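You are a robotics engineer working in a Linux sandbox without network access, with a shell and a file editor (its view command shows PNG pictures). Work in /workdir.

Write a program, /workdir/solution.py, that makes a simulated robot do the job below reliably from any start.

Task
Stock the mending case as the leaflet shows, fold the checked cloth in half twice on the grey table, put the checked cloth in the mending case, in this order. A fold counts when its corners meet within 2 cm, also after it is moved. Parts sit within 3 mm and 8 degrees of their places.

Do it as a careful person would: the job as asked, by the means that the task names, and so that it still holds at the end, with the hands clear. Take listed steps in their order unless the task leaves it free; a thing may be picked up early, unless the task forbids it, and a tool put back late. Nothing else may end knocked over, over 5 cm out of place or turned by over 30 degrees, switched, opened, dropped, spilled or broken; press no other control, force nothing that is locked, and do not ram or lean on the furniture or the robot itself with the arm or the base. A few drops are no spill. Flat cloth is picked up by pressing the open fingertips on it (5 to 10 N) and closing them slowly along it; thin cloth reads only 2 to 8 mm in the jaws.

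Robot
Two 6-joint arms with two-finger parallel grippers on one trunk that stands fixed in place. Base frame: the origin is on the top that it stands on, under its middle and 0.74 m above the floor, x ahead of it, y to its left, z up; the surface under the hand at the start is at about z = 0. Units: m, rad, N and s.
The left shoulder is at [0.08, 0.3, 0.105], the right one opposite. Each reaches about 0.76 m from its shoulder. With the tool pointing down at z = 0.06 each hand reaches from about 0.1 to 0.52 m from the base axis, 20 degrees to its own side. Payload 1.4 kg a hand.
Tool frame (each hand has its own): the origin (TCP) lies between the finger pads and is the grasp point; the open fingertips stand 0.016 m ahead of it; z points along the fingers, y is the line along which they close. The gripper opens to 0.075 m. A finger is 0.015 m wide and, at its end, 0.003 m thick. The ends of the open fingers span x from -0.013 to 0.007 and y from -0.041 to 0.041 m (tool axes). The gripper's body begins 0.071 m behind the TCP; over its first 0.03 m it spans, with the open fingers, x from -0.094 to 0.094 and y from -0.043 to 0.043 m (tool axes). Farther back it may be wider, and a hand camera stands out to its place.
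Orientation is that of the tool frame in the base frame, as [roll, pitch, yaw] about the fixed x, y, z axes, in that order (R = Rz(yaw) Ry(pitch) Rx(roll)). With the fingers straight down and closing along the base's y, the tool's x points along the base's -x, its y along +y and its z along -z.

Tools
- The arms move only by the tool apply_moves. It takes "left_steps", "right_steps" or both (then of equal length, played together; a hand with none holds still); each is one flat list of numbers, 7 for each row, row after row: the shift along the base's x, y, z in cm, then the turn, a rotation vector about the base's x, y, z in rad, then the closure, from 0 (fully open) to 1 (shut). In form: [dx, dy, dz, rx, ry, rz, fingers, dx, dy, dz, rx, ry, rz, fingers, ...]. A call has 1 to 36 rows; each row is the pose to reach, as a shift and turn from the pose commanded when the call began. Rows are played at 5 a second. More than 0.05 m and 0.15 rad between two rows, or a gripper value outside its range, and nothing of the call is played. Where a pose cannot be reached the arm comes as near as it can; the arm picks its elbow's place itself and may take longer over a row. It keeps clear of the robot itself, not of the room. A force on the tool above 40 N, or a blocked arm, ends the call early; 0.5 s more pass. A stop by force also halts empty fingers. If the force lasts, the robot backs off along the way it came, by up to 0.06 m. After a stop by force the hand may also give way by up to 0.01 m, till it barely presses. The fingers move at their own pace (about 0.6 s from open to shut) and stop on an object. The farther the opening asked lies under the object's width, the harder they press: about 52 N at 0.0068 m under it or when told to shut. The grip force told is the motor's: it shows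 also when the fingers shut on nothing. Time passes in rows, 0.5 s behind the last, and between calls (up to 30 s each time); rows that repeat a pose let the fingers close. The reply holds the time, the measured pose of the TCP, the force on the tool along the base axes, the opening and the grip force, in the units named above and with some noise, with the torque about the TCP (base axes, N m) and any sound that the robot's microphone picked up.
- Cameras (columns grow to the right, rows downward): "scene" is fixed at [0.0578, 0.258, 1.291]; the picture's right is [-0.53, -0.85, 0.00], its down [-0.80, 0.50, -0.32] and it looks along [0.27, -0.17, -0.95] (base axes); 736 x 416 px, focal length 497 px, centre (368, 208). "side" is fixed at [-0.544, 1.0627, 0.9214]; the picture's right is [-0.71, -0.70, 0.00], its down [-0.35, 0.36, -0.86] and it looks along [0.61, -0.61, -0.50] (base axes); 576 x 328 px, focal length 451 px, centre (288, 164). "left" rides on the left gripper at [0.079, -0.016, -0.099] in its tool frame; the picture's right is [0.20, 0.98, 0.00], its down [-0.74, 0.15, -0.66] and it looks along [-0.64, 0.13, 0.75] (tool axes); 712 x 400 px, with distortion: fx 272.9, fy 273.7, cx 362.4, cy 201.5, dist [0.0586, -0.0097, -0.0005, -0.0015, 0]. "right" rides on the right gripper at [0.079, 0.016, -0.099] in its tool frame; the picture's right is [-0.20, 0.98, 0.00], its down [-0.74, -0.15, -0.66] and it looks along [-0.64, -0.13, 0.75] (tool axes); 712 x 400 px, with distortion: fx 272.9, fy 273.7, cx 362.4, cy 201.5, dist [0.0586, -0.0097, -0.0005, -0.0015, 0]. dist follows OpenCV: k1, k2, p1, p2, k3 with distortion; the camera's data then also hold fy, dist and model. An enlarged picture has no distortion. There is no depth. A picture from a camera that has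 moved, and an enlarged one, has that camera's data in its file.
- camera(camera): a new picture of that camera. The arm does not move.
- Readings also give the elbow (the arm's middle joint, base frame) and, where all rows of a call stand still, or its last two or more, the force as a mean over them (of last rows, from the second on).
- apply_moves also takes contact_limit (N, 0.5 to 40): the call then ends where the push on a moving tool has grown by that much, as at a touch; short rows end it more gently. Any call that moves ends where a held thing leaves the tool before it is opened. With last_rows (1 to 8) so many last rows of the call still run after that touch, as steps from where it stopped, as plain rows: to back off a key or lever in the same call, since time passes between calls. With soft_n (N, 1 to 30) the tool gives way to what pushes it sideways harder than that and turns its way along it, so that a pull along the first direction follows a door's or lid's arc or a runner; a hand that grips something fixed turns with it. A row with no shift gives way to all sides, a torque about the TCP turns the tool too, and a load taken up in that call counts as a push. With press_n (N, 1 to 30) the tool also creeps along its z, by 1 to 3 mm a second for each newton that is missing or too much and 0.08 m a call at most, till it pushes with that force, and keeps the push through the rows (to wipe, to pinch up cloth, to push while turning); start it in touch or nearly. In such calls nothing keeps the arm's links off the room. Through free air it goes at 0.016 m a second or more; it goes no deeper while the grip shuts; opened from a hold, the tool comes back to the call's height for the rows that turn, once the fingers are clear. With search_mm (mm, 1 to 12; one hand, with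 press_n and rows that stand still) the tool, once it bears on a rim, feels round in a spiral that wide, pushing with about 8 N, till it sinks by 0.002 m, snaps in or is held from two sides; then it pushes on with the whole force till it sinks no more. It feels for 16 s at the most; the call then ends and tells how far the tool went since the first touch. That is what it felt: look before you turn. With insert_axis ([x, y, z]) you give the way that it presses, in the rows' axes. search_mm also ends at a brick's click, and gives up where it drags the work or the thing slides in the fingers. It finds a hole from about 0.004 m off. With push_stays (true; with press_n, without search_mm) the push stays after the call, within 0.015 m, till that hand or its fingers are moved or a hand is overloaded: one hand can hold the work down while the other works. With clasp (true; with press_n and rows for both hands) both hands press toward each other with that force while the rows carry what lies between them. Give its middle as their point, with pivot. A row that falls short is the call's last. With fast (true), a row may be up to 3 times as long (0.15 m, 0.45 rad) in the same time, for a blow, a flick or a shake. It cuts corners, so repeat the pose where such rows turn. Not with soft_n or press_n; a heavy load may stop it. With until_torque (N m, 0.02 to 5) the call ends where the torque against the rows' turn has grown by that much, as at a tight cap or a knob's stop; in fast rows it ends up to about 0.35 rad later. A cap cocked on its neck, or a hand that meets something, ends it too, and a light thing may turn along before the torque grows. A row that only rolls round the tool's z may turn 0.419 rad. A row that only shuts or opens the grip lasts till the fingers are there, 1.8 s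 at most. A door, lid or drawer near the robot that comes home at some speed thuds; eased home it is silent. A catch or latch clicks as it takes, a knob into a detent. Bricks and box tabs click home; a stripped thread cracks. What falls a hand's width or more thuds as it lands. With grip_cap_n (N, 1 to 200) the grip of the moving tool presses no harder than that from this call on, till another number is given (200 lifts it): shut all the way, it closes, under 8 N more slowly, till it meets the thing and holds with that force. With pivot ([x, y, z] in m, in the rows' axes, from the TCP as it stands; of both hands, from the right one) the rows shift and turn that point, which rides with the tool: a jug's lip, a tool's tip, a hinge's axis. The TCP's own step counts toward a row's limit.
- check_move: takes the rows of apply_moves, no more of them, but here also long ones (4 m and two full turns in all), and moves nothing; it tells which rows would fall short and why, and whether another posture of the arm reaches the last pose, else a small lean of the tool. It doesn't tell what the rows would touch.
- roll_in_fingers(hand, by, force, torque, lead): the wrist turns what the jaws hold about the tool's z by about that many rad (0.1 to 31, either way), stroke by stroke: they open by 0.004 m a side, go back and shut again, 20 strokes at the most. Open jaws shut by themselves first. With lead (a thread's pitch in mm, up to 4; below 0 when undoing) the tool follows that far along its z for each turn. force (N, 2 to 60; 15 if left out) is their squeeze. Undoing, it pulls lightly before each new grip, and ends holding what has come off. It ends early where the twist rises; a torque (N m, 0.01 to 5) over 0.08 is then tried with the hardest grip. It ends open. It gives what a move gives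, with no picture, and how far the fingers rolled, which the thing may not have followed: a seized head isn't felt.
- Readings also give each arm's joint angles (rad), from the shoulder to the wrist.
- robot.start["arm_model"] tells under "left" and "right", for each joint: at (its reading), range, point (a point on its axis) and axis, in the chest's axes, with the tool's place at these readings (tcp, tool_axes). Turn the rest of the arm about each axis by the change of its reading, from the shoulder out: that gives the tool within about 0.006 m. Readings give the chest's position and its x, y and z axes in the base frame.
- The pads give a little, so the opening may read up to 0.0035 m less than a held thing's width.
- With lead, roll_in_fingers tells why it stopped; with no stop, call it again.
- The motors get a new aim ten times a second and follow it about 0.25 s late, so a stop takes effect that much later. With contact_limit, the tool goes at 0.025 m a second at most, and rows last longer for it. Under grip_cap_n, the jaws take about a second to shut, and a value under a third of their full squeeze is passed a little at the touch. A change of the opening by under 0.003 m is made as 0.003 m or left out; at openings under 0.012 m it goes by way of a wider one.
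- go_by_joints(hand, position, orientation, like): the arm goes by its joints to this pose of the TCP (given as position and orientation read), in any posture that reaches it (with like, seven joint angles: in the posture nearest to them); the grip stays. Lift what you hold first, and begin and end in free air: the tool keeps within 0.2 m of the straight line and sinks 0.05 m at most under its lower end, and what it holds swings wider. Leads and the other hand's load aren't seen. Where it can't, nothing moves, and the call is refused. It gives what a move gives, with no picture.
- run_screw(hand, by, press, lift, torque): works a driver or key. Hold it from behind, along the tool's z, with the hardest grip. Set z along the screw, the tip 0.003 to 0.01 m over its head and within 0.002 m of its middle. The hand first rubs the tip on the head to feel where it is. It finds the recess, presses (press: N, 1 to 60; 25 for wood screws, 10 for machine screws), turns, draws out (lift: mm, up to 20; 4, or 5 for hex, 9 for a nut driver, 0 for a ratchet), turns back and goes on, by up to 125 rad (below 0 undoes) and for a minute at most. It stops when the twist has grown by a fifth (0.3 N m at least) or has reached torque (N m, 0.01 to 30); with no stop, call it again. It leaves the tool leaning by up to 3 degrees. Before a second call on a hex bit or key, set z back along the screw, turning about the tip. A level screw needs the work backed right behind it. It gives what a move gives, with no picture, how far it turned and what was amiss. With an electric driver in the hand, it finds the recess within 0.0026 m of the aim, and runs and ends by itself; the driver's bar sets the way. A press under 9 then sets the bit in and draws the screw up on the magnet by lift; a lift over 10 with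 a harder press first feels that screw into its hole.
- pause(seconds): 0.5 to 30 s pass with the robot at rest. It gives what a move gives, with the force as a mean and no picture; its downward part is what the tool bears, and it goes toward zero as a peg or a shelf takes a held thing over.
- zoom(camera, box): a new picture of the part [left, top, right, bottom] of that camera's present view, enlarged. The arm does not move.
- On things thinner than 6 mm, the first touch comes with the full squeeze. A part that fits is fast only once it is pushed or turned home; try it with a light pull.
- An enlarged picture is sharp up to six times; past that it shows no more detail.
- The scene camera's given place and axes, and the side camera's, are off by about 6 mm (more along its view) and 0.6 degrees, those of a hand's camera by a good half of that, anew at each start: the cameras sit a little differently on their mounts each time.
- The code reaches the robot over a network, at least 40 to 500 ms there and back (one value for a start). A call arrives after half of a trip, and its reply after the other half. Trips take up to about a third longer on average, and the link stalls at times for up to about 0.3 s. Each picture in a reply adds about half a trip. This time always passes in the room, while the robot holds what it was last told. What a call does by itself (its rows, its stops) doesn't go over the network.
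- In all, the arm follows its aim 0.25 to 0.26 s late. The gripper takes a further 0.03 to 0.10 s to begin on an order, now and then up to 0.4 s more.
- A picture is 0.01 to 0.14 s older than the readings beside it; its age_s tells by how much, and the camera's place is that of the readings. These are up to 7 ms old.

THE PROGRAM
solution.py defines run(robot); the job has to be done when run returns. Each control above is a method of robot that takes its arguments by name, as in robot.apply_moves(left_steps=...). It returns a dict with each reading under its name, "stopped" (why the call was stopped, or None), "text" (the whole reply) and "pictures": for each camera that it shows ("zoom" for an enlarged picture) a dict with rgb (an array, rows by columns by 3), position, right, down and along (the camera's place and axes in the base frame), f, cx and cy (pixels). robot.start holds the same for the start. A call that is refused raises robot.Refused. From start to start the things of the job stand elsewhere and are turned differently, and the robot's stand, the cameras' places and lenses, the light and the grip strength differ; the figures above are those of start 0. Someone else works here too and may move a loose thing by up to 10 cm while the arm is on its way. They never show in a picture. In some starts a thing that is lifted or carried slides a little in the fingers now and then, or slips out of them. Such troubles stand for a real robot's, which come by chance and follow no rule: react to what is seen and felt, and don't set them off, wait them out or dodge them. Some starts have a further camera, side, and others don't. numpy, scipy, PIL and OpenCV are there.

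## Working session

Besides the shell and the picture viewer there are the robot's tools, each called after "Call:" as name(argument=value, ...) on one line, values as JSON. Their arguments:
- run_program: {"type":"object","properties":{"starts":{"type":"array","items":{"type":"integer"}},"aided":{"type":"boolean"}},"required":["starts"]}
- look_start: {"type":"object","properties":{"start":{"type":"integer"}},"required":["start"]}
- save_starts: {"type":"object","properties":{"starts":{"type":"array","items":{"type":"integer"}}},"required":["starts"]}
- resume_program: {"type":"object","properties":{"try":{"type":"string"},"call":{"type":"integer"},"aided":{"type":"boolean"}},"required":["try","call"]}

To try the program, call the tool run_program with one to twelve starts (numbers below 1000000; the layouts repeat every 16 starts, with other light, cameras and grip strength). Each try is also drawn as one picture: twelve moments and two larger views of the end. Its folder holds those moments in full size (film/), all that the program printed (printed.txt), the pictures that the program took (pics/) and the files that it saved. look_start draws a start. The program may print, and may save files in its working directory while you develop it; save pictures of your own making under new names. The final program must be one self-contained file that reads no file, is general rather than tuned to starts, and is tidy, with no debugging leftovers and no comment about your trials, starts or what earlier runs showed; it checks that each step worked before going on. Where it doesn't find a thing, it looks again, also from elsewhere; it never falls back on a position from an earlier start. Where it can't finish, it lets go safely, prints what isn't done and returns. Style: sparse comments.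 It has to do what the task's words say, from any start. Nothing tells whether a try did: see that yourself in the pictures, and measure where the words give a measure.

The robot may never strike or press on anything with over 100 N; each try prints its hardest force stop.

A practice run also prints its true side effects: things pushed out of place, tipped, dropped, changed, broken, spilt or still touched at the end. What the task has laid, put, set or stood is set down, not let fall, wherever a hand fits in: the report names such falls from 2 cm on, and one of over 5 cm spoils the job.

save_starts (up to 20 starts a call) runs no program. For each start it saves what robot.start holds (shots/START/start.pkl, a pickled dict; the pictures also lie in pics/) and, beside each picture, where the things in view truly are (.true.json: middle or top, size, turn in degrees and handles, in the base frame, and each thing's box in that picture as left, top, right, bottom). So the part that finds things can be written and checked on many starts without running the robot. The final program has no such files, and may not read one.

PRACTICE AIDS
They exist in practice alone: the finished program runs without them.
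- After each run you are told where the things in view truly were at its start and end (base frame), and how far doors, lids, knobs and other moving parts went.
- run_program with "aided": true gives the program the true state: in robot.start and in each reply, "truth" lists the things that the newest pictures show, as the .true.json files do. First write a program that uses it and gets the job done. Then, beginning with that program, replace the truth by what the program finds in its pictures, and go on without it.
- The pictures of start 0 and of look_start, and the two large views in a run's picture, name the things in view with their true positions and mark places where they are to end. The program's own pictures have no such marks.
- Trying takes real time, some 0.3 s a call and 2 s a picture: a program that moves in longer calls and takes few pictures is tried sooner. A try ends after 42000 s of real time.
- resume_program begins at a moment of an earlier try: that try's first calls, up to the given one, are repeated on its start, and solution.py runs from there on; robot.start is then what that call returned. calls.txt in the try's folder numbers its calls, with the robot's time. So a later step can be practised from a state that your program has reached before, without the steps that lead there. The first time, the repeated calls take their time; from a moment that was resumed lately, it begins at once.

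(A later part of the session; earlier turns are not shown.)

```bash
cd /workdir && cat > t208.py <<'E'
import sys,numpy as np
from t193 import *
for r in sorted(rows,key=lambda r:(r['h']>.15,r['lay'])):
    a=(r['a']-r['a'][3]); P=r['p']
    f=lambda v:','.join('%3.0f'%x for x in v)
    print('%-8s L%-2d h%5.2f top%2.0f fb%3.0f'%(r['name'],r['lay'],r['h'],r['top'],r['fb']),'| c0',f(a[0]),'c3',f(a[1]),'c2',f(a[2][:2]),'| pre30',f((P[3]-P[0])[:2]),'21',f((P[2]-P[1])[:2]),'| M%3.0f'%M(r['a']),'' if r['b'] is None else '%3.0f'%M(r['b']))
E
python3 t208.py '18[6-9]|19[0-25]|206' | grep -v 'top3[0-9]'
```

```text
186/401  L1  h 0.04 top21 fb  0 | c0  -0, -7, 15 c3 -12, -6,  9 c2 -10,  1 | pre30 -13,  1 21  -6,  5 | M 20  30
191/529  L1  h 0.13 top18 fb  1 | c0   1, -1,  9 c3  -3,-11, 16 c2  -5, -9 | pre30 -12, -7 21  -6, -6 | M 20  17
195/401  L1  h 0.02 top42 fb  9 | c0 -15,  7, 11 c3 -17, -4,  8 c2  -0, -5 | pre30 -11,  0 21  -3, -2 | M 22 
206/401  L1  h 0.04 top23 fb -9 | c0 -12,  8, 14 c3  -4, -3, 15 c2  -6, -3 | pre30 -11, -1 21  -3, -1 | M 20 
186/2    L2  h 0.01 top24 fb  3 | c0  -5,  3, 11 c3  -1, -2, 10 c2  -8,  2 | pre30 -15,  1 21  -7,  6 | M 13  18
189/530  L2  h 0.00 top19 fb -2 | c0   0,  4, 11 c3  -4, -4, 12 c2 -10, -2 | pre30 -15, -3 21  -7,  3 | M 15  17
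191/546  L2  h 0.04 top20 fb  5 | c0  -5, -3, 13 c3  -9, -3, 10 c2  -8, -3 | pre30 -13, -4 21  -7,  0 | M 14  14
192/2    L2  h 0.01 top21 fb  5 | c0  -7, -6, 13 c3 -18, -4,  8 c2  -7, -4 | pre30 -12,  1 21  -4,  0 | M 20  21
195/2    L2  h 0.08 top42 fb  9 | c0   7, 11,  9 c3 -19, -5,  8 c2  -4, -6 | pre30 -13, -6 21  -5, -3 | M 31 
206/2    L2  h 0.01 top21 fb  6 | c0  10, -5, 13 c3   2, -9, 12 c2   3,-13 | pre30 -13, -7 21  -8,  1 | M 17 
186/403  L3  h 0.01 top21 fb  4 | c0  -2, -3, 12 c3  -6, -4, 10 c2  -6, -2 | pre30 -13, -1 21  -4,  1 | M 13  14
191/547  L3  h 0.08 top46 fb-14 | c0  15, 16, 10 c3   0,  6,  9 c2  -6, -2 | pre30 -13,  0 21  -7,  3 | M 29  25
192/403  L3  h 0.06 top20 fb  3 | c0   3, -0, 12 c3  -0, -2, 10 c2  -3, -3 | pre30 -12, -0 21  -3,  0 | M 13  14
189/532  L4  h 0.05 top19 fb  7 | c0  -8,  0, 11 c3 -16, -2, 11 c2  -8, -4 | pre30 -13, -4 21  -5, -2 | M 20  19
192/404  L4  h-0.00 top45 fb -2 | c0  -3,  0,  6 c3 -11,-13,  9 c2   4, -8 | pre30 -11, -6 21  -4, -6 | M 19  21
195/404  L4  h-0.06 top24 fb 10 | c0 -20, -3,  8 c3 -11,-17, 10 c2  -5, -9 | pre30  -4,-15 21  -6, -3 | M 22 
206/404  L4  h 0.01 top22 fb  3 | c0   5, -8, 10 c3  -8, -5, 18 c2  -1,-17 | pre30 -11, -7 21  -6, -4 | M 23 
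188/535  L7  h 0.05 top24 fb -7 | c0 -11,  7, 10 c3 -19,  4, 10 c2  -7, -1 | pre30 -13, -1 21  -5,  2 | M 22  20
191/536  L8  h-0.00 top23 fb-12 | c0 -20, 15,  4 c3 -12, -2, 14 c2  -7, -3 | pre30 -13, -6 21  -5, -0 | M 25  23
192/408  L8  h 0.13 top19 fb  5 | c0  -4, -5, 11 c3  -4, -7,  8 c2  -8,  1 | pre30 -15, -3 21  -6,  3 | M 12  19
186/9    L9  h 0.06 top21 fb  0 | c0  -9, -1, 12 c3 -24,  2,  6 c2 -12,  3 | pre30 -14, -1 21  -7,  6 | M 25  26
191/537  L9  h 0.05 top19 fb  2 | c0   3, -1, 12 c3  -5, -3,  9 c2  -4, -4 | pre30 -11,  1 21  -2, -1 | M 13  17
192/409  L9  h 0.05 top18 fb  6 | c0   2, -0, 13 c3  -4, -4, 14 c2  -8, -3 | pre30 -12, -0 21  -6,  2 | M 16  20
186/410  L10 h 0.01 top24 fb  3 | c0   2, -5,  8 c3 -10, -3,  6 c2  -7,  0 | pre30 -14,  0 21  -6,  4 | M 13  16
189/522  L10 h 0.11 top20 fb  0 | c0 -10,  3, 11 c3 -10, -2, 12 c2  -5, -6 | pre30 -11, -3 21  -4, -3 | M 16  18
191/538  L10 h 0.03 top18 fb  9 | c0   0,  2, 12 c3  -6, -2, 11 c2  -7, -1 | pre30 -12,  1 21  -5,  3 | M 13  16
189/523  L11 h 0.05 top20 fb  9 | c0  -7, -1, 12 c3 -17, -4, 13 c2 -12, -0 | pre30 -15,  2 21  -8,  5 | M 22  21
191/539  L11 h 0.05 top21 fb -5 | c0 -12, -1,  9 c3  -7,-13, 12 c2 -11, -6 | pre30 -12, -6 21  -8, -8 | M 19  16
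186/45   L13 h 0.04 top18 fb  7 | c0  -4,  0, 12 c3 -10, -8, 12 c2 -14, -1 | pre30 -15,  2 21  -8,  8 | M 18  20
189/525  L13 h 0.06 top18 fb  9 | c0  -7,  6, 10 c3 -14, -4, 14 c2  -8, -4 | pre30 -14, -4 21  -6,  0 | M 20  20
192/13   L13 h 0.05 top22 fb  2 | c0   2, -1, 14 c3   1, -3, 13 c2  -4, -5 | pre30 -12, -0 21  -4, -2 | M 15  15
195/13   L13 h 0.05 top28 fb -4 | c0  12, -3, 10 c3  -8, -5, 18 c2  -6, -8 | pre30 -11, -1 21  -4, -3 | M 22 
206/13   L13 h 0.05 top21 fb-12 | c0  -6,  3,  9 c3  -6, -5, 11 c2  -3, -7 | pre30 -11, -1 21  -3, -3 | M 13 
186/0    L0  h 0.21 top21 fb  0 | c0   3, -3, 12 c3 -11, -2, 13 c2  -3, -1 | pre30 -12,  2 21  -3,  4 | M 17  21
189/528  L0  h 0.23 top21 fb  0 | c0  -6, -7, 11 c3  -8, -7,  9 c2  -9,  1 | pre30 -14, -6 21  -7,  6 | M 14  16
191/544  L0  h 0.22 top20 fb -0 | c0  -1,  0, 11 c3  -7, -1, 10 c2  -6,  0 | pre30 -10,  7 21  -3,  4 | M 13  14
192/0    L0  h 0.21 top21 fb -1 | c0   8, -1, 13 c3   7, -2, 13 c2  -5,  0 | pre30 -12,  1 21  -3,  3 | M 17  18
195/0    L0  h 0.23 top22 fb -4 | c0   6,  2, 13 c3  -5,  0, 12 c2  -3, -1 | pre30 -10,  0 21  -4,  2 | M 15 
195/400  L0  h 0.23 top40 fb-10 | c0  -5, 14, 10 c3 -16,  8,  2 c2  -3,  1 | pre30 -13,  5 21  -4,  3 | M 18 
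206/0    L0  h 0.21 top21 fb -1 | c0   4, -3, 12 c3   3, -5, 11 c2  -8,  2 | pre30 -13, -1 21  -6,  4 | M 18 
206/400  L0  h 0.23 top19 fb  4 | c0  -4, 11,  9 c3  -8,  4, 12 c2  -8, -2 | pre30 -12, -2 21  -5,  1 | M 16 
186/405  L5  h 0.24 top22 fb  6 | c0  -0, -5, 11 c3 -11, -2,  5 c2  -3,  3 | pre30 -12,  3 21  -4,  7 | M 13  16
189/533  L5  h 0.23 top29 fb -4 | c0  -7, 19,  7 c3  -3,  3, 14 c2  -9,  2 | pre30 -15, -2 21  -8,  7 | M 21  15
192/405  L5  h 0.23 top26 fb  4 | c0   3, -2, 12 c3   1, -3,  6 c2  -2, -1 | pre30 -12, -0 21  -4,  7 | M 12  12
206/405  L5  h 0.21 top22 fb -3 | c0  -0,  3, 11 c3   2, -2, 11 c2 -10,  3 | pre30 -15, -7 21  -8,  8 | M 17 
186/6    L6  h 0.22 top24 fb -3 | c0  -6, -3, 11 c3  -6, -6, 10 c2  -7,  3 | pre30 -13, 10 21  -5,  6 | M 13  13
192/6    L6  h 0.23 top22 fb -0 | c0   3, -4, 12 c3   0, -7, 12 c2  -6,  0 | pre30 -14, -1 21  -5,  3 | M 15  18
195/406  L6  h 0.21 top23 fb  2 | c0  -0, -1, 11 c3  -4, -1, 11 c2  -6, -1 | pre30 -13,  3 21  -6,  1 | M 12 
195/6    L6  h 0.24 top20 fb -0 | c0   3, -2, 11 c3  -0, -5, 10 c2  -8,  3 | pre30 -14, -3 21  -7,  7 | M 16 
206/406  L6  h 0.22 top21 fb  3 | c0  -1, -3, 11 c3  -3, -6,  8 c2 -10,  3 | pre30 -15,  0 21  -6, 14 | M 15 
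206/6    L6  h 0.23 top20 fb  1 | c0   1, -1, 13 c3  -2, -6, 12 c2  -8,  1 | pre30 -14, -3 21  -5,  3 | M 15 
192/412  L12 h 0.22 top21 fb -7 | c0   2, -6, 11 c3  -8, -8,  7 c2 -10,  4 | pre30 -14,  1 21  -6,  9 | M 19  24
195/412  L12 h 0.21 top22 fb -7 | c0  -5,  6, 13 c3   4, -3, 16 c2  -9,  2 | pre30 -12,  6 21  -6,  6 | M 21 
206/412  L12 h 0.21 top21 fb -1 | c0   2, -2, 10 c3   1, -7, 11 c2 -11,  4 | pre30 -14, -2 21  -8,  8 | M 21 
191/542  L14 h 0.24 top24 fb  2 | c0  -1, -3, 10 c3  -3, -7,  9 c2  -8,  3 | pre30 -15, -1 21  -8,  8 | M 14  16
195/414  L14 h 0.21 top19 fb -3 | c0  -4, -2, 10 c3  -8, -5, 10 c2 -10,  3 | pre30 -15, -3 21  -8,  8 | M 14 
206/414  L14 h 0.22 top20 fb-10 | c0 -10,  1,  9 c3 -10, -4, 10 c2  -9,  2 | pre30 -15, -3 21  -6,  5 | M 15 
189/527  L15 h 0.24 top25 fb  5 | c0  -0,  2, 12 c3 -10,  1, 10 c2  -4, -1 | pre30 -11, -0 21  -4,  2 | M 14  17
191/543  L15 h 0.20 top19 fb  4 | c0  -2,  4, 11 c3  -7, -2, 13 c2 -12,  0 | pre30 -13, -3 21  -8,  9 | M 15  16
192/415  L15 h 0.23 top40 fb  1 | c0  13, -3,  9 c3 -23,  3,  6 c2  -3,  3 | pre30 -14, -2 21  -5,  7 | M 36  35
195/415  L15 h 0.22 top27 fb  7 | c0  -3,  6, 11 c3  -6,  4,  8 c2  -2,  0 | pre30  -6, -4 21  -3,  5 | M 13 
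206/415  L15 h 0.23 top22 fb  4 | c0   4,  0, 11 c3  -1, -1,  9 c2  -5,  1 | pre30 -12,  2 21  -4,  4 | M 14 
```

```bash
cd /workdir; cat x/c20.py; cat bx.py; ls x | head -80
```

```text
def run(robot):
  try:
    n,rig=ready(robot); T.update(VAR.get(n,{})); dev('VAR',VAR.get(n))
    T.update(now=1,room=1); virtual_parts(rig); f=Folder(rig)
    [setattr(SecondFold,k,v) for k,v in T.items() if k.isupper()]; [setattr(FirstFold,k[2:],v) for k,v in T.items() if k[:2]=='f_']
    f.persist(f.fold_twice)
    if 'fake' in T:
        room=rig.room; motion=f.tray@planar(np.array(T['fake']))@inverse(f.tray)
        for p in room.parts: p.foot=apply(motion,p.foot)
        dev('FAKE',place(room.case)); room.case=motion@room.case
        old=Folder.watch_case; count=[0]
        def watch(s):
            count[0]+=1
            if count[0]>=T['when']: old(s)
        Folder.watch_case=watch
    T.get("stow") and f.persist(f.stow); dev('END',place(rig.room.case))
  except Exception as e: dev('CRASH',repr(e),[(x.name,x.lineno) for x in traceback.extract_tb(e.__traceback__)])
"""bx.py main.py... : build with start ids and saved calibrations"""
import sys,glob,pickle,subprocess,base64,zlib
ids={}
for f in glob.glob('shots/*/start.pkl'):
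    p=pickle.load(open(f,'rb'))['pictures']['scene']; ids[round(p['f']+1000*p['position'][0]+777*p['position'][2],2)]=int(f.split('/')[1])
rigs={int(f.split('/')[1][:-4]):base64.b64encode(zlib.compress(open(f,'rb').read())) for f in glob.glob('rigs/*.pkl')}
open('x/_ids.py','w').write(f'''import base64,zlib
IDS={ids!r}
RIGS={rigs!r}
def start_id(robot):
    p=robot.start['pictures']['scene']; return IDS.get(round(p['f']+1000*p['position'][0]+777*p['position'][2],2))
def ready(robot):
    n=start_id(robot)
    if n in RIGS:
        rig=load_state(zlib.decompress(base64.b64decode(RIGS[n]))); rig.robot=robot; rig.reading=robot.start
        for a in rig.arms: a.take_reading(); a.aim=a.read_pose; a.opening=OPEN; a.retake_aim()
    else:
        rig=Rig(robot); learn_room(rig); save_state(rig,rig,'rig')
    return n,rig
''')
subprocess.run(['python3','build.py','x/_ids.py']+sys.argv[1:])
_ids.py
_st.py
c1.py
c10.py
c11.py
c12.py
c13.py
c14.py
c15.py
c16.py
c17.py
c18.py
c19.py
c2.py
c20.py
c21.py
c22.py
c23.py
c24.py
c25.py
c26.py
c27.py
c3.py
c30.py
c4.py
c40.py
c41.py
c42.py
c5.py
c6.py
c7.py
c8.py
c9.py
cal.py
clib.py
drape.py
drop.py
erase.py
flip.py
fric.py
full.py
learn.py
mix.py
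osc.py
p.py
peek.py
stock.py
var.py
```

```bash
cd /workdir && cat > e.py <<'E'
from ed import *
f='7_cloth.py'
sub(f,"self.beside = max(self.tray[1, 3] + .15, .55 * self.tray[1, 3] + .08) * Y","self.beside = max(self.tray[1, 3] + .15, 0) * Y")
sub(f,"TILT, LANDING = .35, -.027","TILT, LANDING = .35, -.024")
E
python3 e.py && echo 'VAR={n:dict(look=0,stow=1) for n in range(600)}' > x/var.py && python3 bx.py x/var.py x/c20.py && python3 -u mock.py 2 | grep -v TIGHT | tail -25 | cut -c1-200
```

```text
2811 lines
== 2
17 31s  slide [0.3  0.16 0.  ] -0.2 left right [0.32 0.11 0.32 0.28] [ 0.32 -0.13  0.28  0.04] expect sheet [300. 151.] 0.01 [340. 340.] 0.93
69 155s  slide [0.244 0.135 0.   ] -1.3708 left right [0.32 0.29 0.36 0.16] [0.32 0.05 0.13 0.11] expect sheet [248. 134.] -1.31 [166. 333.] 1.00
128 298s  slide [ 0.3782 -0.0928  0.    ] -1.5572 left [ 0.37  0.12  0.37 -0.12] expect sheet [381. -86.] -1.13 [166. 166.] 1.00
138 319s  slide [ 0.3782 -0.0928  0.    ] -0.4236 right [ 0.41 -0.04  0.46 -0.06] expect sheet [410. -86.] -1.50 [166. 166.] 1.00
147 334s  slide [ 0.3782 -0.0928  0.    ] -0.053 right [ 0.41 -0.09  0.37 -0.1 ] expect sheet [386. -91.] -1.54 [166. 166.] 1.00
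154 349s  TROUBLE the folded cloth is not where it was seen [('persist', 2641), ('stow', 2614), ('draw_in', 2585), ('pinch_peak', 2546)]
165 365s  TROUBLE the folded cloth is not where it was seen [('persist', 2641), ('stow', 2614), ('draw_in', 2585), ('pinch_peak', 2546)]
172 374s  TROUBLE the folded cloth is not where it was seen [('persist', 2641), ('stow', 2614), ('draw_in', 2585), ('pinch_peak', 2546)]
179 383s  TROUBLE the folded cloth is not where it was seen [('persist', 2641), ('stow', 2614), ('draw_in', 2585), ('pinch_peak', 2546)]
186 393s  TROUBLE the folded cloth is not where it was seen [('persist', 2641), ('stow', 2614), ('draw_in', 2585), ('pinch_peak', 2546)]
188 393s  CRASH Trouble('the folded cloth is not where it was seen') [('run', 2810), ('persist', 2646), ('persist', 2641), ('stow', 2614), ('draw_in', 2585), ('pinch_peak', 2546)]
```

Call:
run_program(starts=[2,9,13,45,401,403,404,408,409,410,29,61], aided=true)

```text
start 2: the program ran to its end; ended at 25 s after 23 calls; force stops 0; side effects: none; picture: runs/207_start2/film.png
truly, at the start (base frame, m): cotton spool middle [0.306, -0.59, 0.017], turned 42.0 degrees; cotton spool middle [0.118, -0.582, 0.017], turned -128.0 degrees; cotton spool middle [0.396, -0.587, 0.017], turned -150.0 degrees; cotton spool middle [-0.015, -0.398, 0.017], turned 23.0 degrees; cotton spool middle [0.114, -0.524, 0.017], turned 66.0 degrees; pin pot middle [0.403, -0.642, 0.013], turned 72.0 degrees; thimble middle [0.24, -0.616, 0.011], turned 137.0 degrees; needle tube middle [0.537, -0.478, 0.031], turned -17.0 degrees; tape measure middle [0.127, -0.659, 0.008], turned 171.0 degrees; checked cloth middle [0.277, -0.04, 0.001], its own corners [[0.059, 0.07, 0.002], [0.166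, -0.246, 0.001], [0.483, -0.146, 0.001], [0.377, 0.17, 0.001]], 100% lying open; grey table top [0.298, -0.17, 0.0], turned -90.0 degrees; mending case top [0.391, -0.392, 0.005], turned -90.0 degrees; mending case middle [0.348, -0.392, 0.017], turned -90.0 degrees; mending kit leaflet middle [0.613, -0.023, 0.143], turned -88.0 degrees
truly, at the end (base frame, m): cotton spool middle [0.306, -0.59, 0.017], turned 42.0 degrees; cotton spool middle [0.118, -0.582, 0.017], turned -128.0 degrees; cotton spool middle [0.396, -0.587, 0.017], turned -150.0 degrees; cotton spool middle [-0.015, -0.398, 0.017], turned 23.0 degrees; cotton spool middle [0.114, -0.524, 0.017], turned 66.0 degrees; pin pot middle [0.403, -0.642, 0.013], turned 72.0 degrees; thimble middle [0.24, -0.616, 0.011], turned 137.0 degrees; needle tube middle [0.537, -0.478, 0.031], turned -17.0 degrees; tape measure middle [0.127, -0.659, 0.008], turned 171.0 degrees; checked cloth middle [0.277, -0.04, 0.001], its own corners [[0.059, 0.07, 0.002], [0.166, -0.246, 0.001], [0.483, -0.146, 0.001], [0.377, 0.17, 0.001]], 100% lying open; grey table top [0.298, -0.17, 0.0], turned -90.0 degrees; mending case top [0.391, -0.392, 0.005], turned -90.0 degrees; mending case middle [0.348, -0.392, 0.017], turned -90.0 degrees

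start 9: the program ran to its end; ended at 454 s after 251 calls; force stops 0; side effects: none; picture: runs/207_start9/film.png
truly, at the start (base frame, m): cotton spool middle [0.367, -0.557, 0.017], turned -92.0 degrees; cotton spool middle [0.422, -0.606, 0.017], turned 103.0 degrees; cotton spool middle [0.454, -0.67, 0.017], turned 170.0 degrees; cotton spool middle [0.14, -0.508, 0.017], turned 2.0 degrees; cotton spool middle [0.188, -0.489, 0.017], turned 12.0 degrees; pin pot middle [0.661, -0.443, 0.013], turned 84.0 degrees; thimble middle [0.395, -0.515, 0.011], turned 91.0 degrees; needle tube middle [0.45, -0.559, 0.031], turned -173.0 degrees; tape measure middle [0.298, -0.525, 0.008], turned -175.0 degrees; checked cloth middle [0.336, 0.042, 0.001], its own corners [[0.105, 0.118, 0.002], [0.256, -0.179, 0.001], [0.555, -0.034, 0.001], [0.404, 0.264, 0.001]], 100% lying open; grey table top [0.348, -0.12, 0.0], turned -90.0 degrees; mending case top [0.441, -0.342, 0.005], turned -90.0 degrees; mending kit leaflet middle [0.66, 0.069, 0.143], turned -92.0 degrees; mending case middle [0.398, -0.342, 0.017], turned -90.0 degrees
truly, at the end (base frame, m): cotton spool middle [0.367, -0.557, 0.017], turned -92.0 degrees; cotton spool middle [0.422, -0.606, 0.017], turned 103.0 degrees; cotton spool middle [0.454, -0.67, 0.017], turned 170.0 degrees; cotton spool middle [0.14, -0.508, 0.017], turned 2.0 degrees; cotton spool middle [0.188, -0.489, 0.017], turned 12.0 degrees; pin pot middle [0.661, -0.443, 0.013], turned 84.0 degrees; thimble middle [0.395, -0.515, 0.011], turned 91.0 degrees; needle tube middle [0.45, -0.559, 0.031], turned -173.0 degrees; tape measure middle [0.298, -0.525, 0.008], turned -175.0 degrees; checked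 cloth middle [0.463, -0.346, 0.011], its own corners [[0.38, -0.271, 0.022], [0.402, -0.261, 0.007], [0.408, -0.262, 0.008], [0.4, -0.252, 0.012]], 27% lying open; grey table top [0.348, -0.12, 0.0], turned -90.0 degrees; mending case top [0.441, -0.342, 0.005], turned -90.0 degrees; mending case middle [0.398, -0.342, 0.017], turned -90.0 degrees

start 13: the program ran to its end; ended at 469 s after 296 calls; force stops 0; side effects: none; picture: runs/207_start13/film.png
truly, at the start (base frame, m): cotton spool middle [0.056, -0.473, 0.017], turned -27.0 degrees; cotton spool middle [0.288, -0.62, 0.017], turned 107.0 degrees; cotton spool middle [0.468, -0.498, 0.017], turned 150.0 degrees; cotton spool middle [0.14, -0.47, 0.017], turned 128.0 degrees; cotton spool middle [0.198, -0.545, 0.017], turned -156.0 degrees; pin pot middle [0.396, -0.567, 0.013], turned 113.0 degrees; thimble middle [0.585, -0.343, 0.011], turned 150.0 degrees; needle tube middle [0.487, -0.581, 0.031], turned -117.0 degrees; tape measure middle [0.256, -0.475, 0.008], turned 70.0 degrees; checked cloth middle [0.334, 0.066, 0.001], its own corners [[0.168, 0.244, 0.002], [0.159, -0.089, 0.001], [0.491, -0.105, 0.001], [0.5, 0.229, 0.001]], 100% lying open; grey table top [0.298, -0.07, 0.0], turned -90.0 degrees; mending case top [0.391, -0.292, 0.005], turned -90.0 degrees; mending kit leaflet middle [0.613, 0.055, 0.143], turned -87.0 degrees
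truly, at the end (base frame, m): cotton spool middle [0.056, -0.473, 0.017], turned -27.0 degrees; cotton spool middle [0.288, -0.62, 0.017], turned 107.0 degrees; cotton spool middle [0.468, -0.498, 0.017], turned 150.0 degrees; cotton spool middle [0.14, -0.47, 0.017], turned 128.0 degrees; cotton spool middle [0.198, -0.545, 0.017], turned -156.0 degrees; pin pot middle [0.396, -0.567, 0.013], turned 113.0 degrees; thimble middle [0.585, -0.343, 0.011], turned 150.0 degrees; needle tube middle [0.487, -0.581, 0.031], turned -117.0 degrees; tape measure middle [0.256, -0.475, 0.008], turned 70.0 degrees; checked cloth middle [0.41, -0.299, 0.009], its own corners [[0.341, -0.212, 0.017], [0.334, -0.228, 0.006], [0.335, -0.219, 0.006], [0.344, -0.2, 0.017]], 27% lying open; grey table top [0.298, -0.07, 0.0], turned -90.0 degrees; mending case top [0.391, -0.292, 0.005], turned -90.0 degrees; mending kit leaflet middle [0.613, 0.055, 0.143], turned -87.0 degrees

start 45: the program ran to its end; ended at 411 s after 260 calls; force stops 0; side effects: none; picture: runs/207_start45/film.png
truly, at the start (base frame, m): cotton spool middle [0.056, -0.473, 0.017], turned -27.0 degrees; cotton spool middle [0.288, -0.62, 0.017], turned 107.0 degrees; cotton spool middle [0.468, -0.498, 0.017], turned 150.0 degrees; cotton spool middle [0.14, -0.47, 0.017], turned 128.0 degrees; cotton spool middle [0.198, -0.545, 0.017], turned -156.0 degrees; pin pot middle [0.396, -0.567, 0.013], turned 113.0 degrees; thimble middle [0.585, -0.343, 0.011], turned 150.0 degrees; needle tube middle [0.487, -0.581, 0.031], turned -117.0 degrees; tape measure middle [0.256, -0.475, 0.008], turned 70.0 degrees; checked cloth middle [0.334, 0.066, 0.001], its own corners [[0.168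, 0.244, 0.002], [0.159, -0.089, 0.001], [0.491, -0.105, 0.001], [0.5, 0.229, 0.001]], 100% lying open; grey table top [0.298, -0.07, 0.0], turned -90.0 degrees; mending case top [0.391, -0.292, 0.005], turned -90.0 degrees; mending kit leaflet middle [0.613, 0.055, 0.143], turned -87.0 degrees
truly, at the end (base frame, m): cotton spool middle [0.056, -0.473, 0.017], turned -27.0 degrees; cotton spool middle [0.288, -0.62, 0.017], turned 107.0 degrees; cotton spool middle [0.468, -0.498, 0.017], turned 150.0 degrees; cotton spool middle [0.14, -0.47, 0.017], turned 128.0 degrees; cotton spool middle [0.198, -0.545, 0.017], turned -156.0 degrees; pin pot middle [0.396, -0.567, 0.013], turned 113.0 degrees; thimble middle [0.585, -0.343, 0.011], turned 150.0 degrees; needle tube middle [0.487, -0.581, 0.031], turned -117.0 degrees; tape measure middle [0.256, -0.475, 0.008], turned 70.0 degrees; checked cloth middle [0.408, -0.301, 0.01], its own corners [[0.341, -0.222, 0.019], [0.339, -0.216, 0.006], [0.34, -0.209, 0.007], [0.343, -0.209, 0.018]], 27% lying open; grey table top [0.298, -0.07, 0.0], turned -90.0 degrees; mending case top [0.391, -0.292, 0.005], turned -90.0 degrees; mending kit leaflet middle [0.613, 0.055, 0.143], turned -87.0 degrees

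start 401: the program ran to its end; ended at 398 s after 265 calls; force stops 0; side effects: none; picture: runs/207_start401/film.png
truly, at the start (base frame, m): cotton spool middle [0.13, -0.549, 0.017], turned 121.0 degrees; cotton spool middle [0.202, -0.575, 0.017], turned -163.0 degrees; cotton spool middle [0.37, -0.457, 0.017], turned -91.0 degrees; cotton spool middle [0.022, -0.419, 0.017], turned 75.0 degrees; cotton spool middle [0.473, -0.537, 0.017], turned 107.0 degrees; pin pot middle [0.28, -0.479, 0.013], turned 41.0 degrees; thimble middle [0.557, -0.437, 0.011], turned 62.0 degrees; needle tube middle [0.431, -0.588, 0.031], turned 64.0 degrees; tape measure middle [0.617, -0.387, 0.008], turned 70.0 degrees; checked cloth middle [0.334, 0.078, 0.001], its own corners [[0.124, 0.201, 0.002], [0.21, -0.121, 0.001], [0.533, -0.041, 0.001], [0.446, 0.281, 0.001]], 100% lying open; grey table top [0.298, -0.07, 0.0], turned -90.0 degrees; mending case top [0.391, -0.292, 0.005], turned -90.0 degrees; mending case middle [0.348, -0.292, 0.017], turned -90.0 degrees; mending kit leaflet middle [0.614, 0.014, 0.143], turned -91.0 degrees
truly, at the end (base frame, m): cotton spool middle [0.13, -0.549, 0.017], turned 121.0 degrees; cotton spool middle [0.202, -0.575, 0.017], turned -163.0 degrees; cotton spool middle [0.37, -0.457, 0.017], turned -91.0 degrees; cotton spool middle [0.022, -0.419, 0.017], turned 75.0 degrees; cotton spool middle [0.473, -0.537, 0.017], turned 107.0 degrees; pin pot middle [0.28, -0.479, 0.013], turned 41.0 degrees; thimble middle [0.557, -0.437, 0.011], turned 62.0 degrees; needle tube middle [0.431, -0.588, 0.031], turned 64.0 degrees; tape measure middle [0.617, -0.387, 0.008], turned 70.0 degrees; checked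 cloth middle [0.399, -0.287, 0.009], its own corners [[0.32, -0.212, 0.024], [0.321, -0.217, 0.006], [0.328, -0.2, 0.006], [0.319, -0.203, 0.012]], 28% lying open; grey table top [0.298, -0.07, 0.0], turned -90.0 degrees; mending case top [0.391, -0.292, 0.005], turned -90.0 degrees; mending kit leaflet middle [0.614, 0.014, 0.143], turned -91.0 degrees; mending case middle [0.348, -0.292, 0.017], turned -90.0 degrees

start 403: the program ran to its end; ended at 469 s after 299 calls; force stops 0; side effects: none; picture: runs/207_start403/film.png
truly, at the start (base frame, m): cotton spool middle [0.429, -0.584, 0.017], turned 102.0 degrees; cotton spool middle [0.557, -0.492, 0.017], turned -61.0 degrees; cotton spool middle [0.473, -0.566, 0.017], turned -85.0 degrees; cotton spool middle [-0.007, -0.446, 0.017], turned 120.0 degrees; cotton spool middle [0.31, -0.71, 0.017], turned 102.0 degrees; pin pot middle [0.603, -0.441, 0.013], turned -161.0 degrees; thimble middle [0.214, -0.69, 0.011], turned 23.0 degrees; needle tube middle [0.584, -0.56, 0.031], turned -131.0 degrees; tape measure middle [0.243, -0.606, 0.008], turned 13.0 degrees; checked cloth middle [0.323, -0.017, 0.001], its own corners [[0.105, 0.092, 0.002], [0.213, -0.224, 0.001], [0.529, -0.122, 0.001], [0.421, 0.194, 0.001]], 100% lying open; grey table top [0.298, -0.17, 0.0], turned -90.0 degrees; mending case top [0.391, -0.392, 0.005], turned -90.0 degrees; mending kit leaflet middle [0.614, 0.011, 0.143], turned -91.0 degrees; mending case middle [0.348, -0.392, 0.017], turned -90.0 degrees
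truly, at the end (base frame, m): cotton spool middle [0.429, -0.584, 0.017], turned 102.0 degrees; cotton spool middle [0.557, -0.492, 0.017], turned -61.0 degrees; cotton spool middle [0.473, -0.566, 0.017], turned -85.0 degrees; cotton spool middle [-0.007, -0.446, 0.017], turned 120.0 degrees; cotton spool middle [0.31, -0.71, 0.017], turned 102.0 degrees; pin pot middle [0.603, -0.441, 0.013], turned -161.0 degrees; thimble middle [0.214, -0.69, 0.011], turned 23.0 degrees; needle tube middle [0.584, -0.56, 0.031], turned -131.0 degrees; tape measure middle [0.243, -0.606, 0.008], turned 13.0 degrees; checked cloth middle [0.409, -0.409, 0.01], its own corners [[0.337, -0.327, 0.019], [0.339, -0.326, 0.007], [0.335, -0.323, 0.009], [0.336, -0.322, 0.015]], 27% lying open; grey table top [0.298, -0.17, 0.0], turned -90.0 degrees; mending case top [0.391, -0.392, 0.005], turned -90.0 degrees; mending case middle [0.348, -0.392, 0.017], turned -90.0 degrees

start 404: the program ran to its end; ended at 516 s after 292 calls; force stops 0; side effects: none; picture: runs/207_start404/film.png
truly, at the start (base frame, m): cotton spool middle [0.238, -0.55, 0.017], turned -22.0 degrees; cotton spool middle [0.297, -0.564, 0.017], turned -26.0 degrees; cotton spool middle [0.179, -0.671, 0.017], turned -90.0 degrees; cotton spool middle [0.074, -0.525, 0.017], turned -172.0 degrees; cotton spool middle [0.421, -0.557, 0.017], turned 168.0 degrees; pin pot middle [0.36, -0.617, 0.013], turned -133.0 degrees; thimble middle [0.366, -0.712, 0.011], turned -142.0 degrees; needle tube middle [0.007, -0.447, 0.031], turned -57.0 degrees; tape measure middle [0.113, -0.59, 0.008], turned 7.0 degrees; checked cloth middle [0.284, -0.082, 0.001], its own corners [[0.092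, 0.068, 0.002], [0.136, -0.263, 0.001], [0.466, -0.226, 0.001], [0.423, 0.105, 0.001]], 100% lying open; grey table top [0.298, -0.17, 0.0], turned -90.0 degrees; mending case top [0.391, -0.392, 0.005], turned -90.0 degrees; mending case middle [0.348, -0.392, 0.017], turned -90.0 degrees; mending kit leaflet middle [0.611, -0.083, 0.143], turned -89.0 degrees
truly, at the end (base frame, m): cotton spool middle [0.238, -0.55, 0.017], turned -22.0 degrees; cotton spool middle [0.297, -0.564, 0.017], turned -26.0 degrees; cotton spool middle [0.179, -0.671, 0.017], turned -90.0 degrees; cotton spool middle [0.074, -0.525, 0.017], turned -172.0 degrees; cotton spool middle [0.421, -0.557, 0.017], turned 168.0 degrees; pin pot middle [0.36, -0.617, 0.013], turned -133.0 degrees; thimble middle [0.366, -0.712, 0.011], turned -142.0 degrees; needle tube middle [0.007, -0.447, 0.031], turned -57.0 degrees; tape measure middle [0.113, -0.59, 0.008], turned 7.0 degrees; checked cloth middle [0.399, -0.389, 0.01], its own corners [[0.314, -0.322, 0.023], [0.319, -0.327, 0.006], [0.32, -0.313, 0.006], [0.321, -0.302, 0.018]], 27% lying open; grey table top [0.298, -0.17, 0.0], turned -90.0 degrees; mending case top [0.391, -0.392, 0.005], turned -90.0 degrees; mending kit leaflet middle [0.611, -0.083, 0.143], turned -89.0 degrees; mending case middle [0.348, -0.392, 0.017], turned -90.0 degrees

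start 408: the program ran to its end; ended at 512 s after 303 calls; force stops 0; side effects: none; picture: runs/207_start408/film.png
truly, at the start (base frame, m): cotton spool middle [0.224, -0.436, 0.017], turned 161.0 degrees; cotton spool middle [0.141, -0.548, 0.017], turned 29.0 degrees; cotton spool middle [0.245, -0.538, 0.017], turned 99.0 degrees; cotton spool middle [0.599, -0.375, 0.017], turned 159.0 degrees; cotton spool middle [0.349, -0.529, 0.017], turned -36.0 degrees; pin pot middle [0.399, -0.422, 0.013], turned 82.0 degrees; thimble middle [0.494, -0.403, 0.011], turned -43.0 degrees; needle tube middle [0.197, -0.478, 0.031], turned 24.0 degrees; tape measure middle [0.031, -0.447, 0.008], turned 172.0 degrees; checked cloth middle [0.335, 0.129, 0.001], its own corners [[0.145, 0.28, 0.002], [0.186, -0.051, 0.001], [0.516, -0.016, 0.001], [0.475, 0.315, 0.001]], 100% lying open; grey table top [0.298, -0.02, 0.0], turned -90.0 degrees; mending case top [0.391, -0.242, 0.005], turned -90.0 degrees; mending kit leaflet middle [0.611, 0.156, 0.143], turned -86.0 degrees; mending case middle [0.348, -0.242, 0.017], turned -90.0 degrees
truly, at the end (base frame, m): cotton spool middle [0.224, -0.436, 0.017], turned 161.0 degrees; cotton spool middle [0.141, -0.548, 0.017], turned 29.0 degrees; cotton spool middle [0.245, -0.538, 0.017], turned 99.0 degrees; cotton spool middle [0.599, -0.375, 0.017], turned 159.0 degrees; cotton spool middle [0.349, -0.529, 0.017], turned -36.0 degrees; pin pot middle [0.399, -0.422, 0.013], turned 82.0 degrees; thimble middle [0.494, -0.403, 0.011], turned -43.0 degrees; needle tube middle [0.197, -0.478, 0.031], turned 24.0 degrees; tape measure middle [0.031, -0.447, 0.008], turned 172.0 degrees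; checked cloth middle [0.412, -0.266, 0.009], its own corners [[0.335, -0.193, 0.015], [0.325, -0.196, 0.006], [0.324, -0.19, 0.007], [0.333, -0.188, 0.013]], 27% lying open; grey table top [0.298, -0.02, 0.0], turned -90.0 degrees; mending case top [0.391, -0.242, 0.005], turned -90.0 degrees; mending kit leaflet middle [0.611, 0.156, 0.143], turned -86.0 degrees

start 409: the program ran to its end; ended at 394 s after 246 calls; force stops 0; side effects: none; picture: runs/207_start409/film.png
truly, at the start (base frame, m): cotton spool middle [0.367, -0.557, 0.017], turned -92.0 degrees; cotton spool middle [0.422, -0.606, 0.017], turned 103.0 degrees; cotton spool middle [0.454, -0.67, 0.017], turned 170.0 degrees; cotton spool middle [0.14, -0.508, 0.017], turned 2.0 degrees; cotton spool middle [0.188, -0.489, 0.017], turned 12.0 degrees; pin pot middle [0.661, -0.443, 0.013], turned 84.0 degrees; thimble middle [0.395, -0.515, 0.011], turned 91.0 degrees; needle tube middle [0.45, -0.559, 0.031], turned -173.0 degrees; tape measure middle [0.298, -0.525, 0.008], turned -175.0 degrees; checked cloth middle [0.336, 0.042, 0.001], its own corners [[0.105, 0.118, 0.002], [0.256, -0.179, 0.001], [0.555, -0.034, 0.001], [0.404, 0.264, 0.001]], 100% lying open; grey table top [0.348, -0.12, 0.0], turned -90.0 degrees; mending case top [0.441, -0.342, 0.005], turned -90.0 degrees; mending kit leaflet middle [0.66, 0.069, 0.143], turned -92.0 degrees; mending case middle [0.398, -0.342, 0.017], turned -90.0 degrees
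truly, at the end (base frame, m): cotton spool middle [0.367, -0.557, 0.017], turned -92.0 degrees; cotton spool middle [0.422, -0.606, 0.017], turned 103.0 degrees; cotton spool middle [0.454, -0.67, 0.017], turned 170.0 degrees; cotton spool middle [0.14, -0.508, 0.017], turned 2.0 degrees; cotton spool middle [0.188, -0.489, 0.017], turned 12.0 degrees; pin pot middle [0.661, -0.443, 0.013], turned 84.0 degrees; thimble middle [0.395, -0.515, 0.011], turned 91.0 degrees; needle tube middle [0.45, -0.559, 0.031], turned -173.0 degrees; tape measure middle [0.298, -0.525, 0.008], turned -175.0 degrees; checked cloth middle [0.454, -0.339, 0.01], its own corners [[0.387, -0.429, 0.02], [0.368, -0.401, 0.006], [0.365, -0.405, 0.007], [0.382, -0.422, 0.02]], 28% lying open; grey table top [0.348, -0.12, 0.0], turned -90.0 degrees; mending case top [0.441, -0.342, 0.005], turned -90.0 degrees; mending kit leaflet middle [0.66, 0.069, 0.143], turned -92.0 degrees; mending case middle [0.398, -0.342, 0.017], turned -90.0 degrees

start 410: the program ran to its end; ended at 434 s after 286 calls; force stops 0; side effects: none; picture: runs/207_start410/film.png
truly, at the start (base frame, m): cotton spool middle [0.123, -0.439, 0.017], turned -124.0 degrees; cotton spool middle [0.41, -0.429, 0.017], turned -116.0 degrees; cotton spool middle [0.235, -0.405, 0.017], turned 1.0 degrees; cotton spool middle [0.623, -0.323, 0.017], turned -165.0 degrees; cotton spool middle [0.309, -0.442, 0.017], turned -82.0 degrees; pin pot middle [0.337, -0.519, 0.013], turned -90.0 degrees; thimble middle [0.503, -0.441, 0.011], turned 87.0 degrees; needle tube middle [0.338, -0.589, 0.031], turned 54.0 degrees; tape measure middle [0.554, -0.508, 0.008], turned -115.0 degrees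; checked cloth middle [0.332, 0.099, 0.001], its own corners [[0.164, 0.275, 0.002], [0.159, -0.059, 0.001], [0.492, -0.07, 0.001], [0.496, 0.264, 0.001]], 100% lying open; grey table top [0.348, -0.02, 0.0], turned -90.0 degrees; mending case top [0.441, -0.242, 0.005], turned -90.0 degrees; mending kit leaflet middle [0.666, 0.09, 0.143], turned -88.0 degrees; mending case middle [0.398, -0.242, 0.017], turned -90.0 degrees
truly, at the end (base frame, m): cotton spool middle [0.123, -0.439, 0.017], turned -124.0 degrees; cotton spool middle [0.41, -0.429, 0.017], turned -116.0 degrees; cotton spool middle [0.235, -0.405, 0.017], turned 1.0 degrees; cotton spool middle [0.623, -0.323, 0.017], turned -165.0 degrees; cotton spool middle [0.309, -0.442, 0.017], turned -82.0 degrees; pin pot middle [0.337, -0.519, 0.013], turned -90.0 degrees; thimble middle [0.503, -0.441, 0.011], turned 87.0 degrees; needle tube middle [0.338, -0.589, 0.031], turned 54.0 degrees; tape measure middle [0.554, -0.508, 0.008], turned -115.0 degrees; checked cloth middle [0.45, -0.242, 0.009], its own corners [[0.376, -0.163, 0.02], [0.377, -0.164, 0.006], [0.374, -0.159, 0.007], [0.371, -0.16, 0.016]], 27% lying open; grey table top [0.348, -0.02, 0.0], turned -90.0 degrees; mending case top [0.441, -0.242, 0.005], turned -90.0 degrees; mending kit leaflet middle [0.666, 0.09, 0.143], turned -88.0 degrees; mending case middle [0.398, -0.242, 0.017], turned -90.0 degrees

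start 29: the program ran to its end; ended at 428 s after 268 calls; force stops 0; side effects: none; picture: runs/207_start29/film.png
truly, at the start (base frame, m): cotton spool middle [0.056, -0.473, 0.017], turned -27.0 degrees; cotton spool middle [0.288, -0.62, 0.017], turned 107.0 degrees; cotton spool middle [0.468, -0.498, 0.017], turned 150.0 degrees; cotton spool middle [0.14, -0.47, 0.017], turned 128.0 degrees; cotton spool middle [0.198, -0.545, 0.017], turned -156.0 degrees; pin pot middle [0.396, -0.567, 0.013], turned 113.0 degrees; thimble middle [0.585, -0.343, 0.011], turned 150.0 degrees; needle tube middle [0.487, -0.581, 0.031], turned -117.0 degrees; tape measure middle [0.256, -0.475, 0.008], turned 70.0 degrees; checked cloth middle [0.334, 0.066, 0.001], its own corners [[0.168, 0.244, 0.002], [0.159, -0.089, 0.001], [0.491, -0.105, 0.001], [0.5, 0.229, 0.001]], 100% lying open; grey table top [0.298, -0.07, 0.0], turned -90.0 degrees; mending case top [0.391, -0.292, 0.005], turned -90.0 degrees; mending kit leaflet middle [0.613, 0.055, 0.143], turned -87.0 degrees
truly, at the end (base frame, m): cotton spool middle [0.056, -0.473, 0.017], turned -27.0 degrees; cotton spool middle [0.288, -0.62, 0.017], turned 107.0 degrees; cotton spool middle [0.468, -0.498, 0.017], turned 150.0 degrees; cotton spool middle [0.14, -0.47, 0.017], turned 128.0 degrees; cotton spool middle [0.198, -0.545, 0.017], turned -156.0 degrees; pin pot middle [0.396, -0.567, 0.013], turned 113.0 degrees; thimble middle [0.585, -0.343, 0.011], turned 150.0 degrees; needle tube middle [0.487, -0.581, 0.031], turned -117.0 degrees; tape measure middle [0.256, -0.475, 0.008], turned 70.0 degrees; checked cloth middle [0.403, -0.291, 0.009], its own corners [[0.322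, -0.214, 0.02], [0.329, -0.214, 0.006], [0.331, -0.208, 0.006], [0.325, -0.205, 0.018]], 27% lying open; grey table top [0.298, -0.07, 0.0], turned -90.0 degrees; mending case top [0.391, -0.292, 0.005], turned -90.0 degrees; mending kit leaflet middle [0.613, 0.055, 0.143], turned -87.0 degrees; mending case middle [0.348, -0.292, 0.017], turned -90.0 degrees

start 61: the program ran to its end; ended at 420 s after 265 calls; force stops 0; side effects: none; picture: runs/207_start61/film.png
truly, at the start (base frame, m): cotton spool middle [0.056, -0.473, 0.017], turned -27.0 degrees; cotton spool middle [0.288, -0.62, 0.017], turned 107.0 degrees; cotton spool middle [0.468, -0.498, 0.017], turned 150.0 degrees; cotton spool middle [0.14, -0.47, 0.017], turned 128.0 degrees; cotton spool middle [0.198, -0.545, 0.017], turned -156.0 degrees; pin pot middle [0.396, -0.567, 0.013], turned 113.0 degrees; thimble middle [0.585, -0.343, 0.011], turned 150.0 degrees; needle tube middle [0.487, -0.581, 0.031], turned -117.0 degrees; tape measure middle [0.256, -0.475, 0.008], turned 70.0 degrees; checked cloth middle [0.334, 0.066, 0.001], its own corners [[0.168, 0.244, 0.002], [0.159, -0.089, 0.001], [0.491, -0.105, 0.001], [0.5, 0.229, 0.001]], 100% lying open; grey table top [0.298, -0.07, 0.0], turned -90.0 degrees; mending case top [0.391, -0.292, 0.005], turned -90.0 degrees; mending kit leaflet middle [0.613, 0.055, 0.143], turned -87.0 degrees
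truly, at the end (base frame, m): cotton spool middle [0.056, -0.473, 0.017], turned -27.0 degrees; cotton spool middle [0.288, -0.62, 0.017], turned 107.0 degrees; cotton spool middle [0.468, -0.498, 0.017], turned 150.0 degrees; cotton spool middle [0.14, -0.47, 0.017], turned 128.0 degrees; cotton spool middle [0.198, -0.545, 0.017], turned -156.0 degrees; pin pot middle [0.396, -0.567, 0.013], turned 113.0 degrees; thimble middle [0.585, -0.343, 0.011], turned 150.0 degrees; needle tube middle [0.487, -0.581, 0.031], turned -117.0 degrees; tape measure middle [0.256, -0.475, 0.008], turned 70.0 degrees; checked cloth middle [0.415, -0.302, 0.01], its own corners [[0.342, -0.223, 0.019], [0.34, -0.228, 0.006], [0.338, -0.222, 0.007], [0.344, -0.21, 0.023]], 27% lying open; grey table top [0.298, -0.07, 0.0], turned -90.0 degrees; mending case top [0.391, -0.292, 0.005], turned -90.0 degrees
```

```bash
cd /workdir && python3 t208.py 207; ./lg 207_start2 | cut -c1-260 | head -40; grep -c TROUBLE runs/207_*/log.txt
```

```text
207/401  L1  h 0.22 top19 fb  2 | c0  -8, -3, 18 c3 -17, -5,  6 c2 -19,  1 | pre30 -14, -3 21  -6,  3 | M 22  23
207/403  L3  h 0.19 top21 fb  2 | c0  -0, -2, 12 c3  -3, -6,  8 c2  -1, -7 | pre30 -14, -9 21  -5, -1 | M 12  12
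207/404  L4  h 0.21 top17 fb -7 | c0 -13, -7, 15 c3 -29, -1,  6 c2 -13,  1 | pre30 -14, -6 21  -7,  4 | M 29  28
207/408  L8  h 0.26 top23 fb  6 | c0  -1,  7,  9 c3  -7,  2,  8 c2  -2, -5 | pre30 -12, -3 21  -0,  3 | M 14  14
207/9    L9  h 0.26 top27 fb -8 | c0  12, -6, 17 c3  -9, -6,  8 c2  -2,  4 | pre30 -13, -2 21  -7,  6 | M 23  33
207/410  L10 h 0.26 top19 fb  2 | c0  -5,  2, 12 c3  -6, -7,  9 c2  -7, -6 | pre30 -11, -2 21  -3, 10 | M 15  14
207/13   L13 h 0.24 top21 fb  2 | c0 -14,  0,  9 c3 -28,  4,  9 c2  -7, -3 | pre30 -11, -3 21  -5,  4 | M 30  32
207/29   L13 h 0.25 top20 fb  5 | c0  -6, -2, 12 c3 -11, -2, 12 c2  -6, -0 | pre30 -13, -5 21  -5,  1 | M 16  18
207/45   L13 h 0.25 top21 fb -8 | c0  14, -1, 12 c3  -8,  0, 13 c2  -6, -4 | pre30 -11, -0 21  -3, -0 | M 23  18
207/61   L13 h 0.25 top19 fb 13 | c0  -3, -3, 13 c3 -19, -6, 17 c2  -5, -9 | pre30 -12, -1 21  -5, -2 | M 26  25
2 2s VAR {'look': 0, 'stow': 1}
7 9s cloth sheet [281. -19.] 0.31 [348. 341.] 0.92 | 59,70,2 166,-246,1 483,-146,1 377,170,1 | max 0 0.002 1.0
7 9s TROUBLE there is no room to slide the cloth [('persist', 2641), ('fold_twice', 2528), ('fold', 2511), ('arrange', 2505), ('slide', 2485)]
12 16s cloth sheet [281. -19.] 0.31 [348. 340.] 0.92 | 59,70,2 166,-246,1 483,-146,1 377,170,1 | max 0 0.002 1.0
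12 16s TROUBLE there is no room to slide the cloth [('persist', 2641), ('fold_twice', 2528), ('fold', 2511), ('arrange', 2505), ('slide', 2485)]
15 18s cloth sheet [280. -19.] 0.31 [348. 340.] 0.92 | 59,70,2 166,-246,1 483,-146,1 377,170,1 | max 0 0.002 1.0
15 18s TROUBLE there is no room to slide the cloth [('persist', 2641), ('fold_twice', 2528), ('fold', 2511), ('arrange', 2505), ('slide', 2485)]
18 20s cloth sheet [280. -19.] 0.31 [348. 340.] 0.92 | 59,70,2 166,-246,1 483,-146,1 377,170,1 | max 0 0.002 1.0
18 20s TROUBLE there is no room to slide the cloth [('persist', 2641), ('fold_twice', 2528), ('fold', 2511), ('arrange', 2505), ('slide', 2485)]
21 23s cloth sheet [280. -19.] 0.31 [348. 340.] 0.92 | 59,70,2 166,-246,1 483,-146,1 377,170,1 | max 0 0.002 1.0
21 23s TROUBLE there is no room to slide the cloth [('persist', 2641), ('fold_twice', 2528), ('fold', 2511), ('arrange', 2505), ('slide', 2485)]
23 25s CRASH Trouble('there is no room to slide the cloth') [('run', 2800), ('persist', 2646), ('persist', 2641), ('fold_twice', 2528), ('fold', 2511), ('arrange', 2505), ('slide', 2485)]
runs/207_start13/log.txt:0
runs/207_start2/log.txt:5
runs/207_start29/log.txt:0
runs/207_start401/log.txt:0
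runs/207_start403/log.txt:0
runs/207_start404/log.txt:0
runs/207_start408/log.txt:0
runs/207_start409/log.txt:1
runs/207_start410/log.txt:0
runs/207_start45/log.txt:0
runs/207_start61/log.txt:0
runs/207_start9/log.txt:0
```

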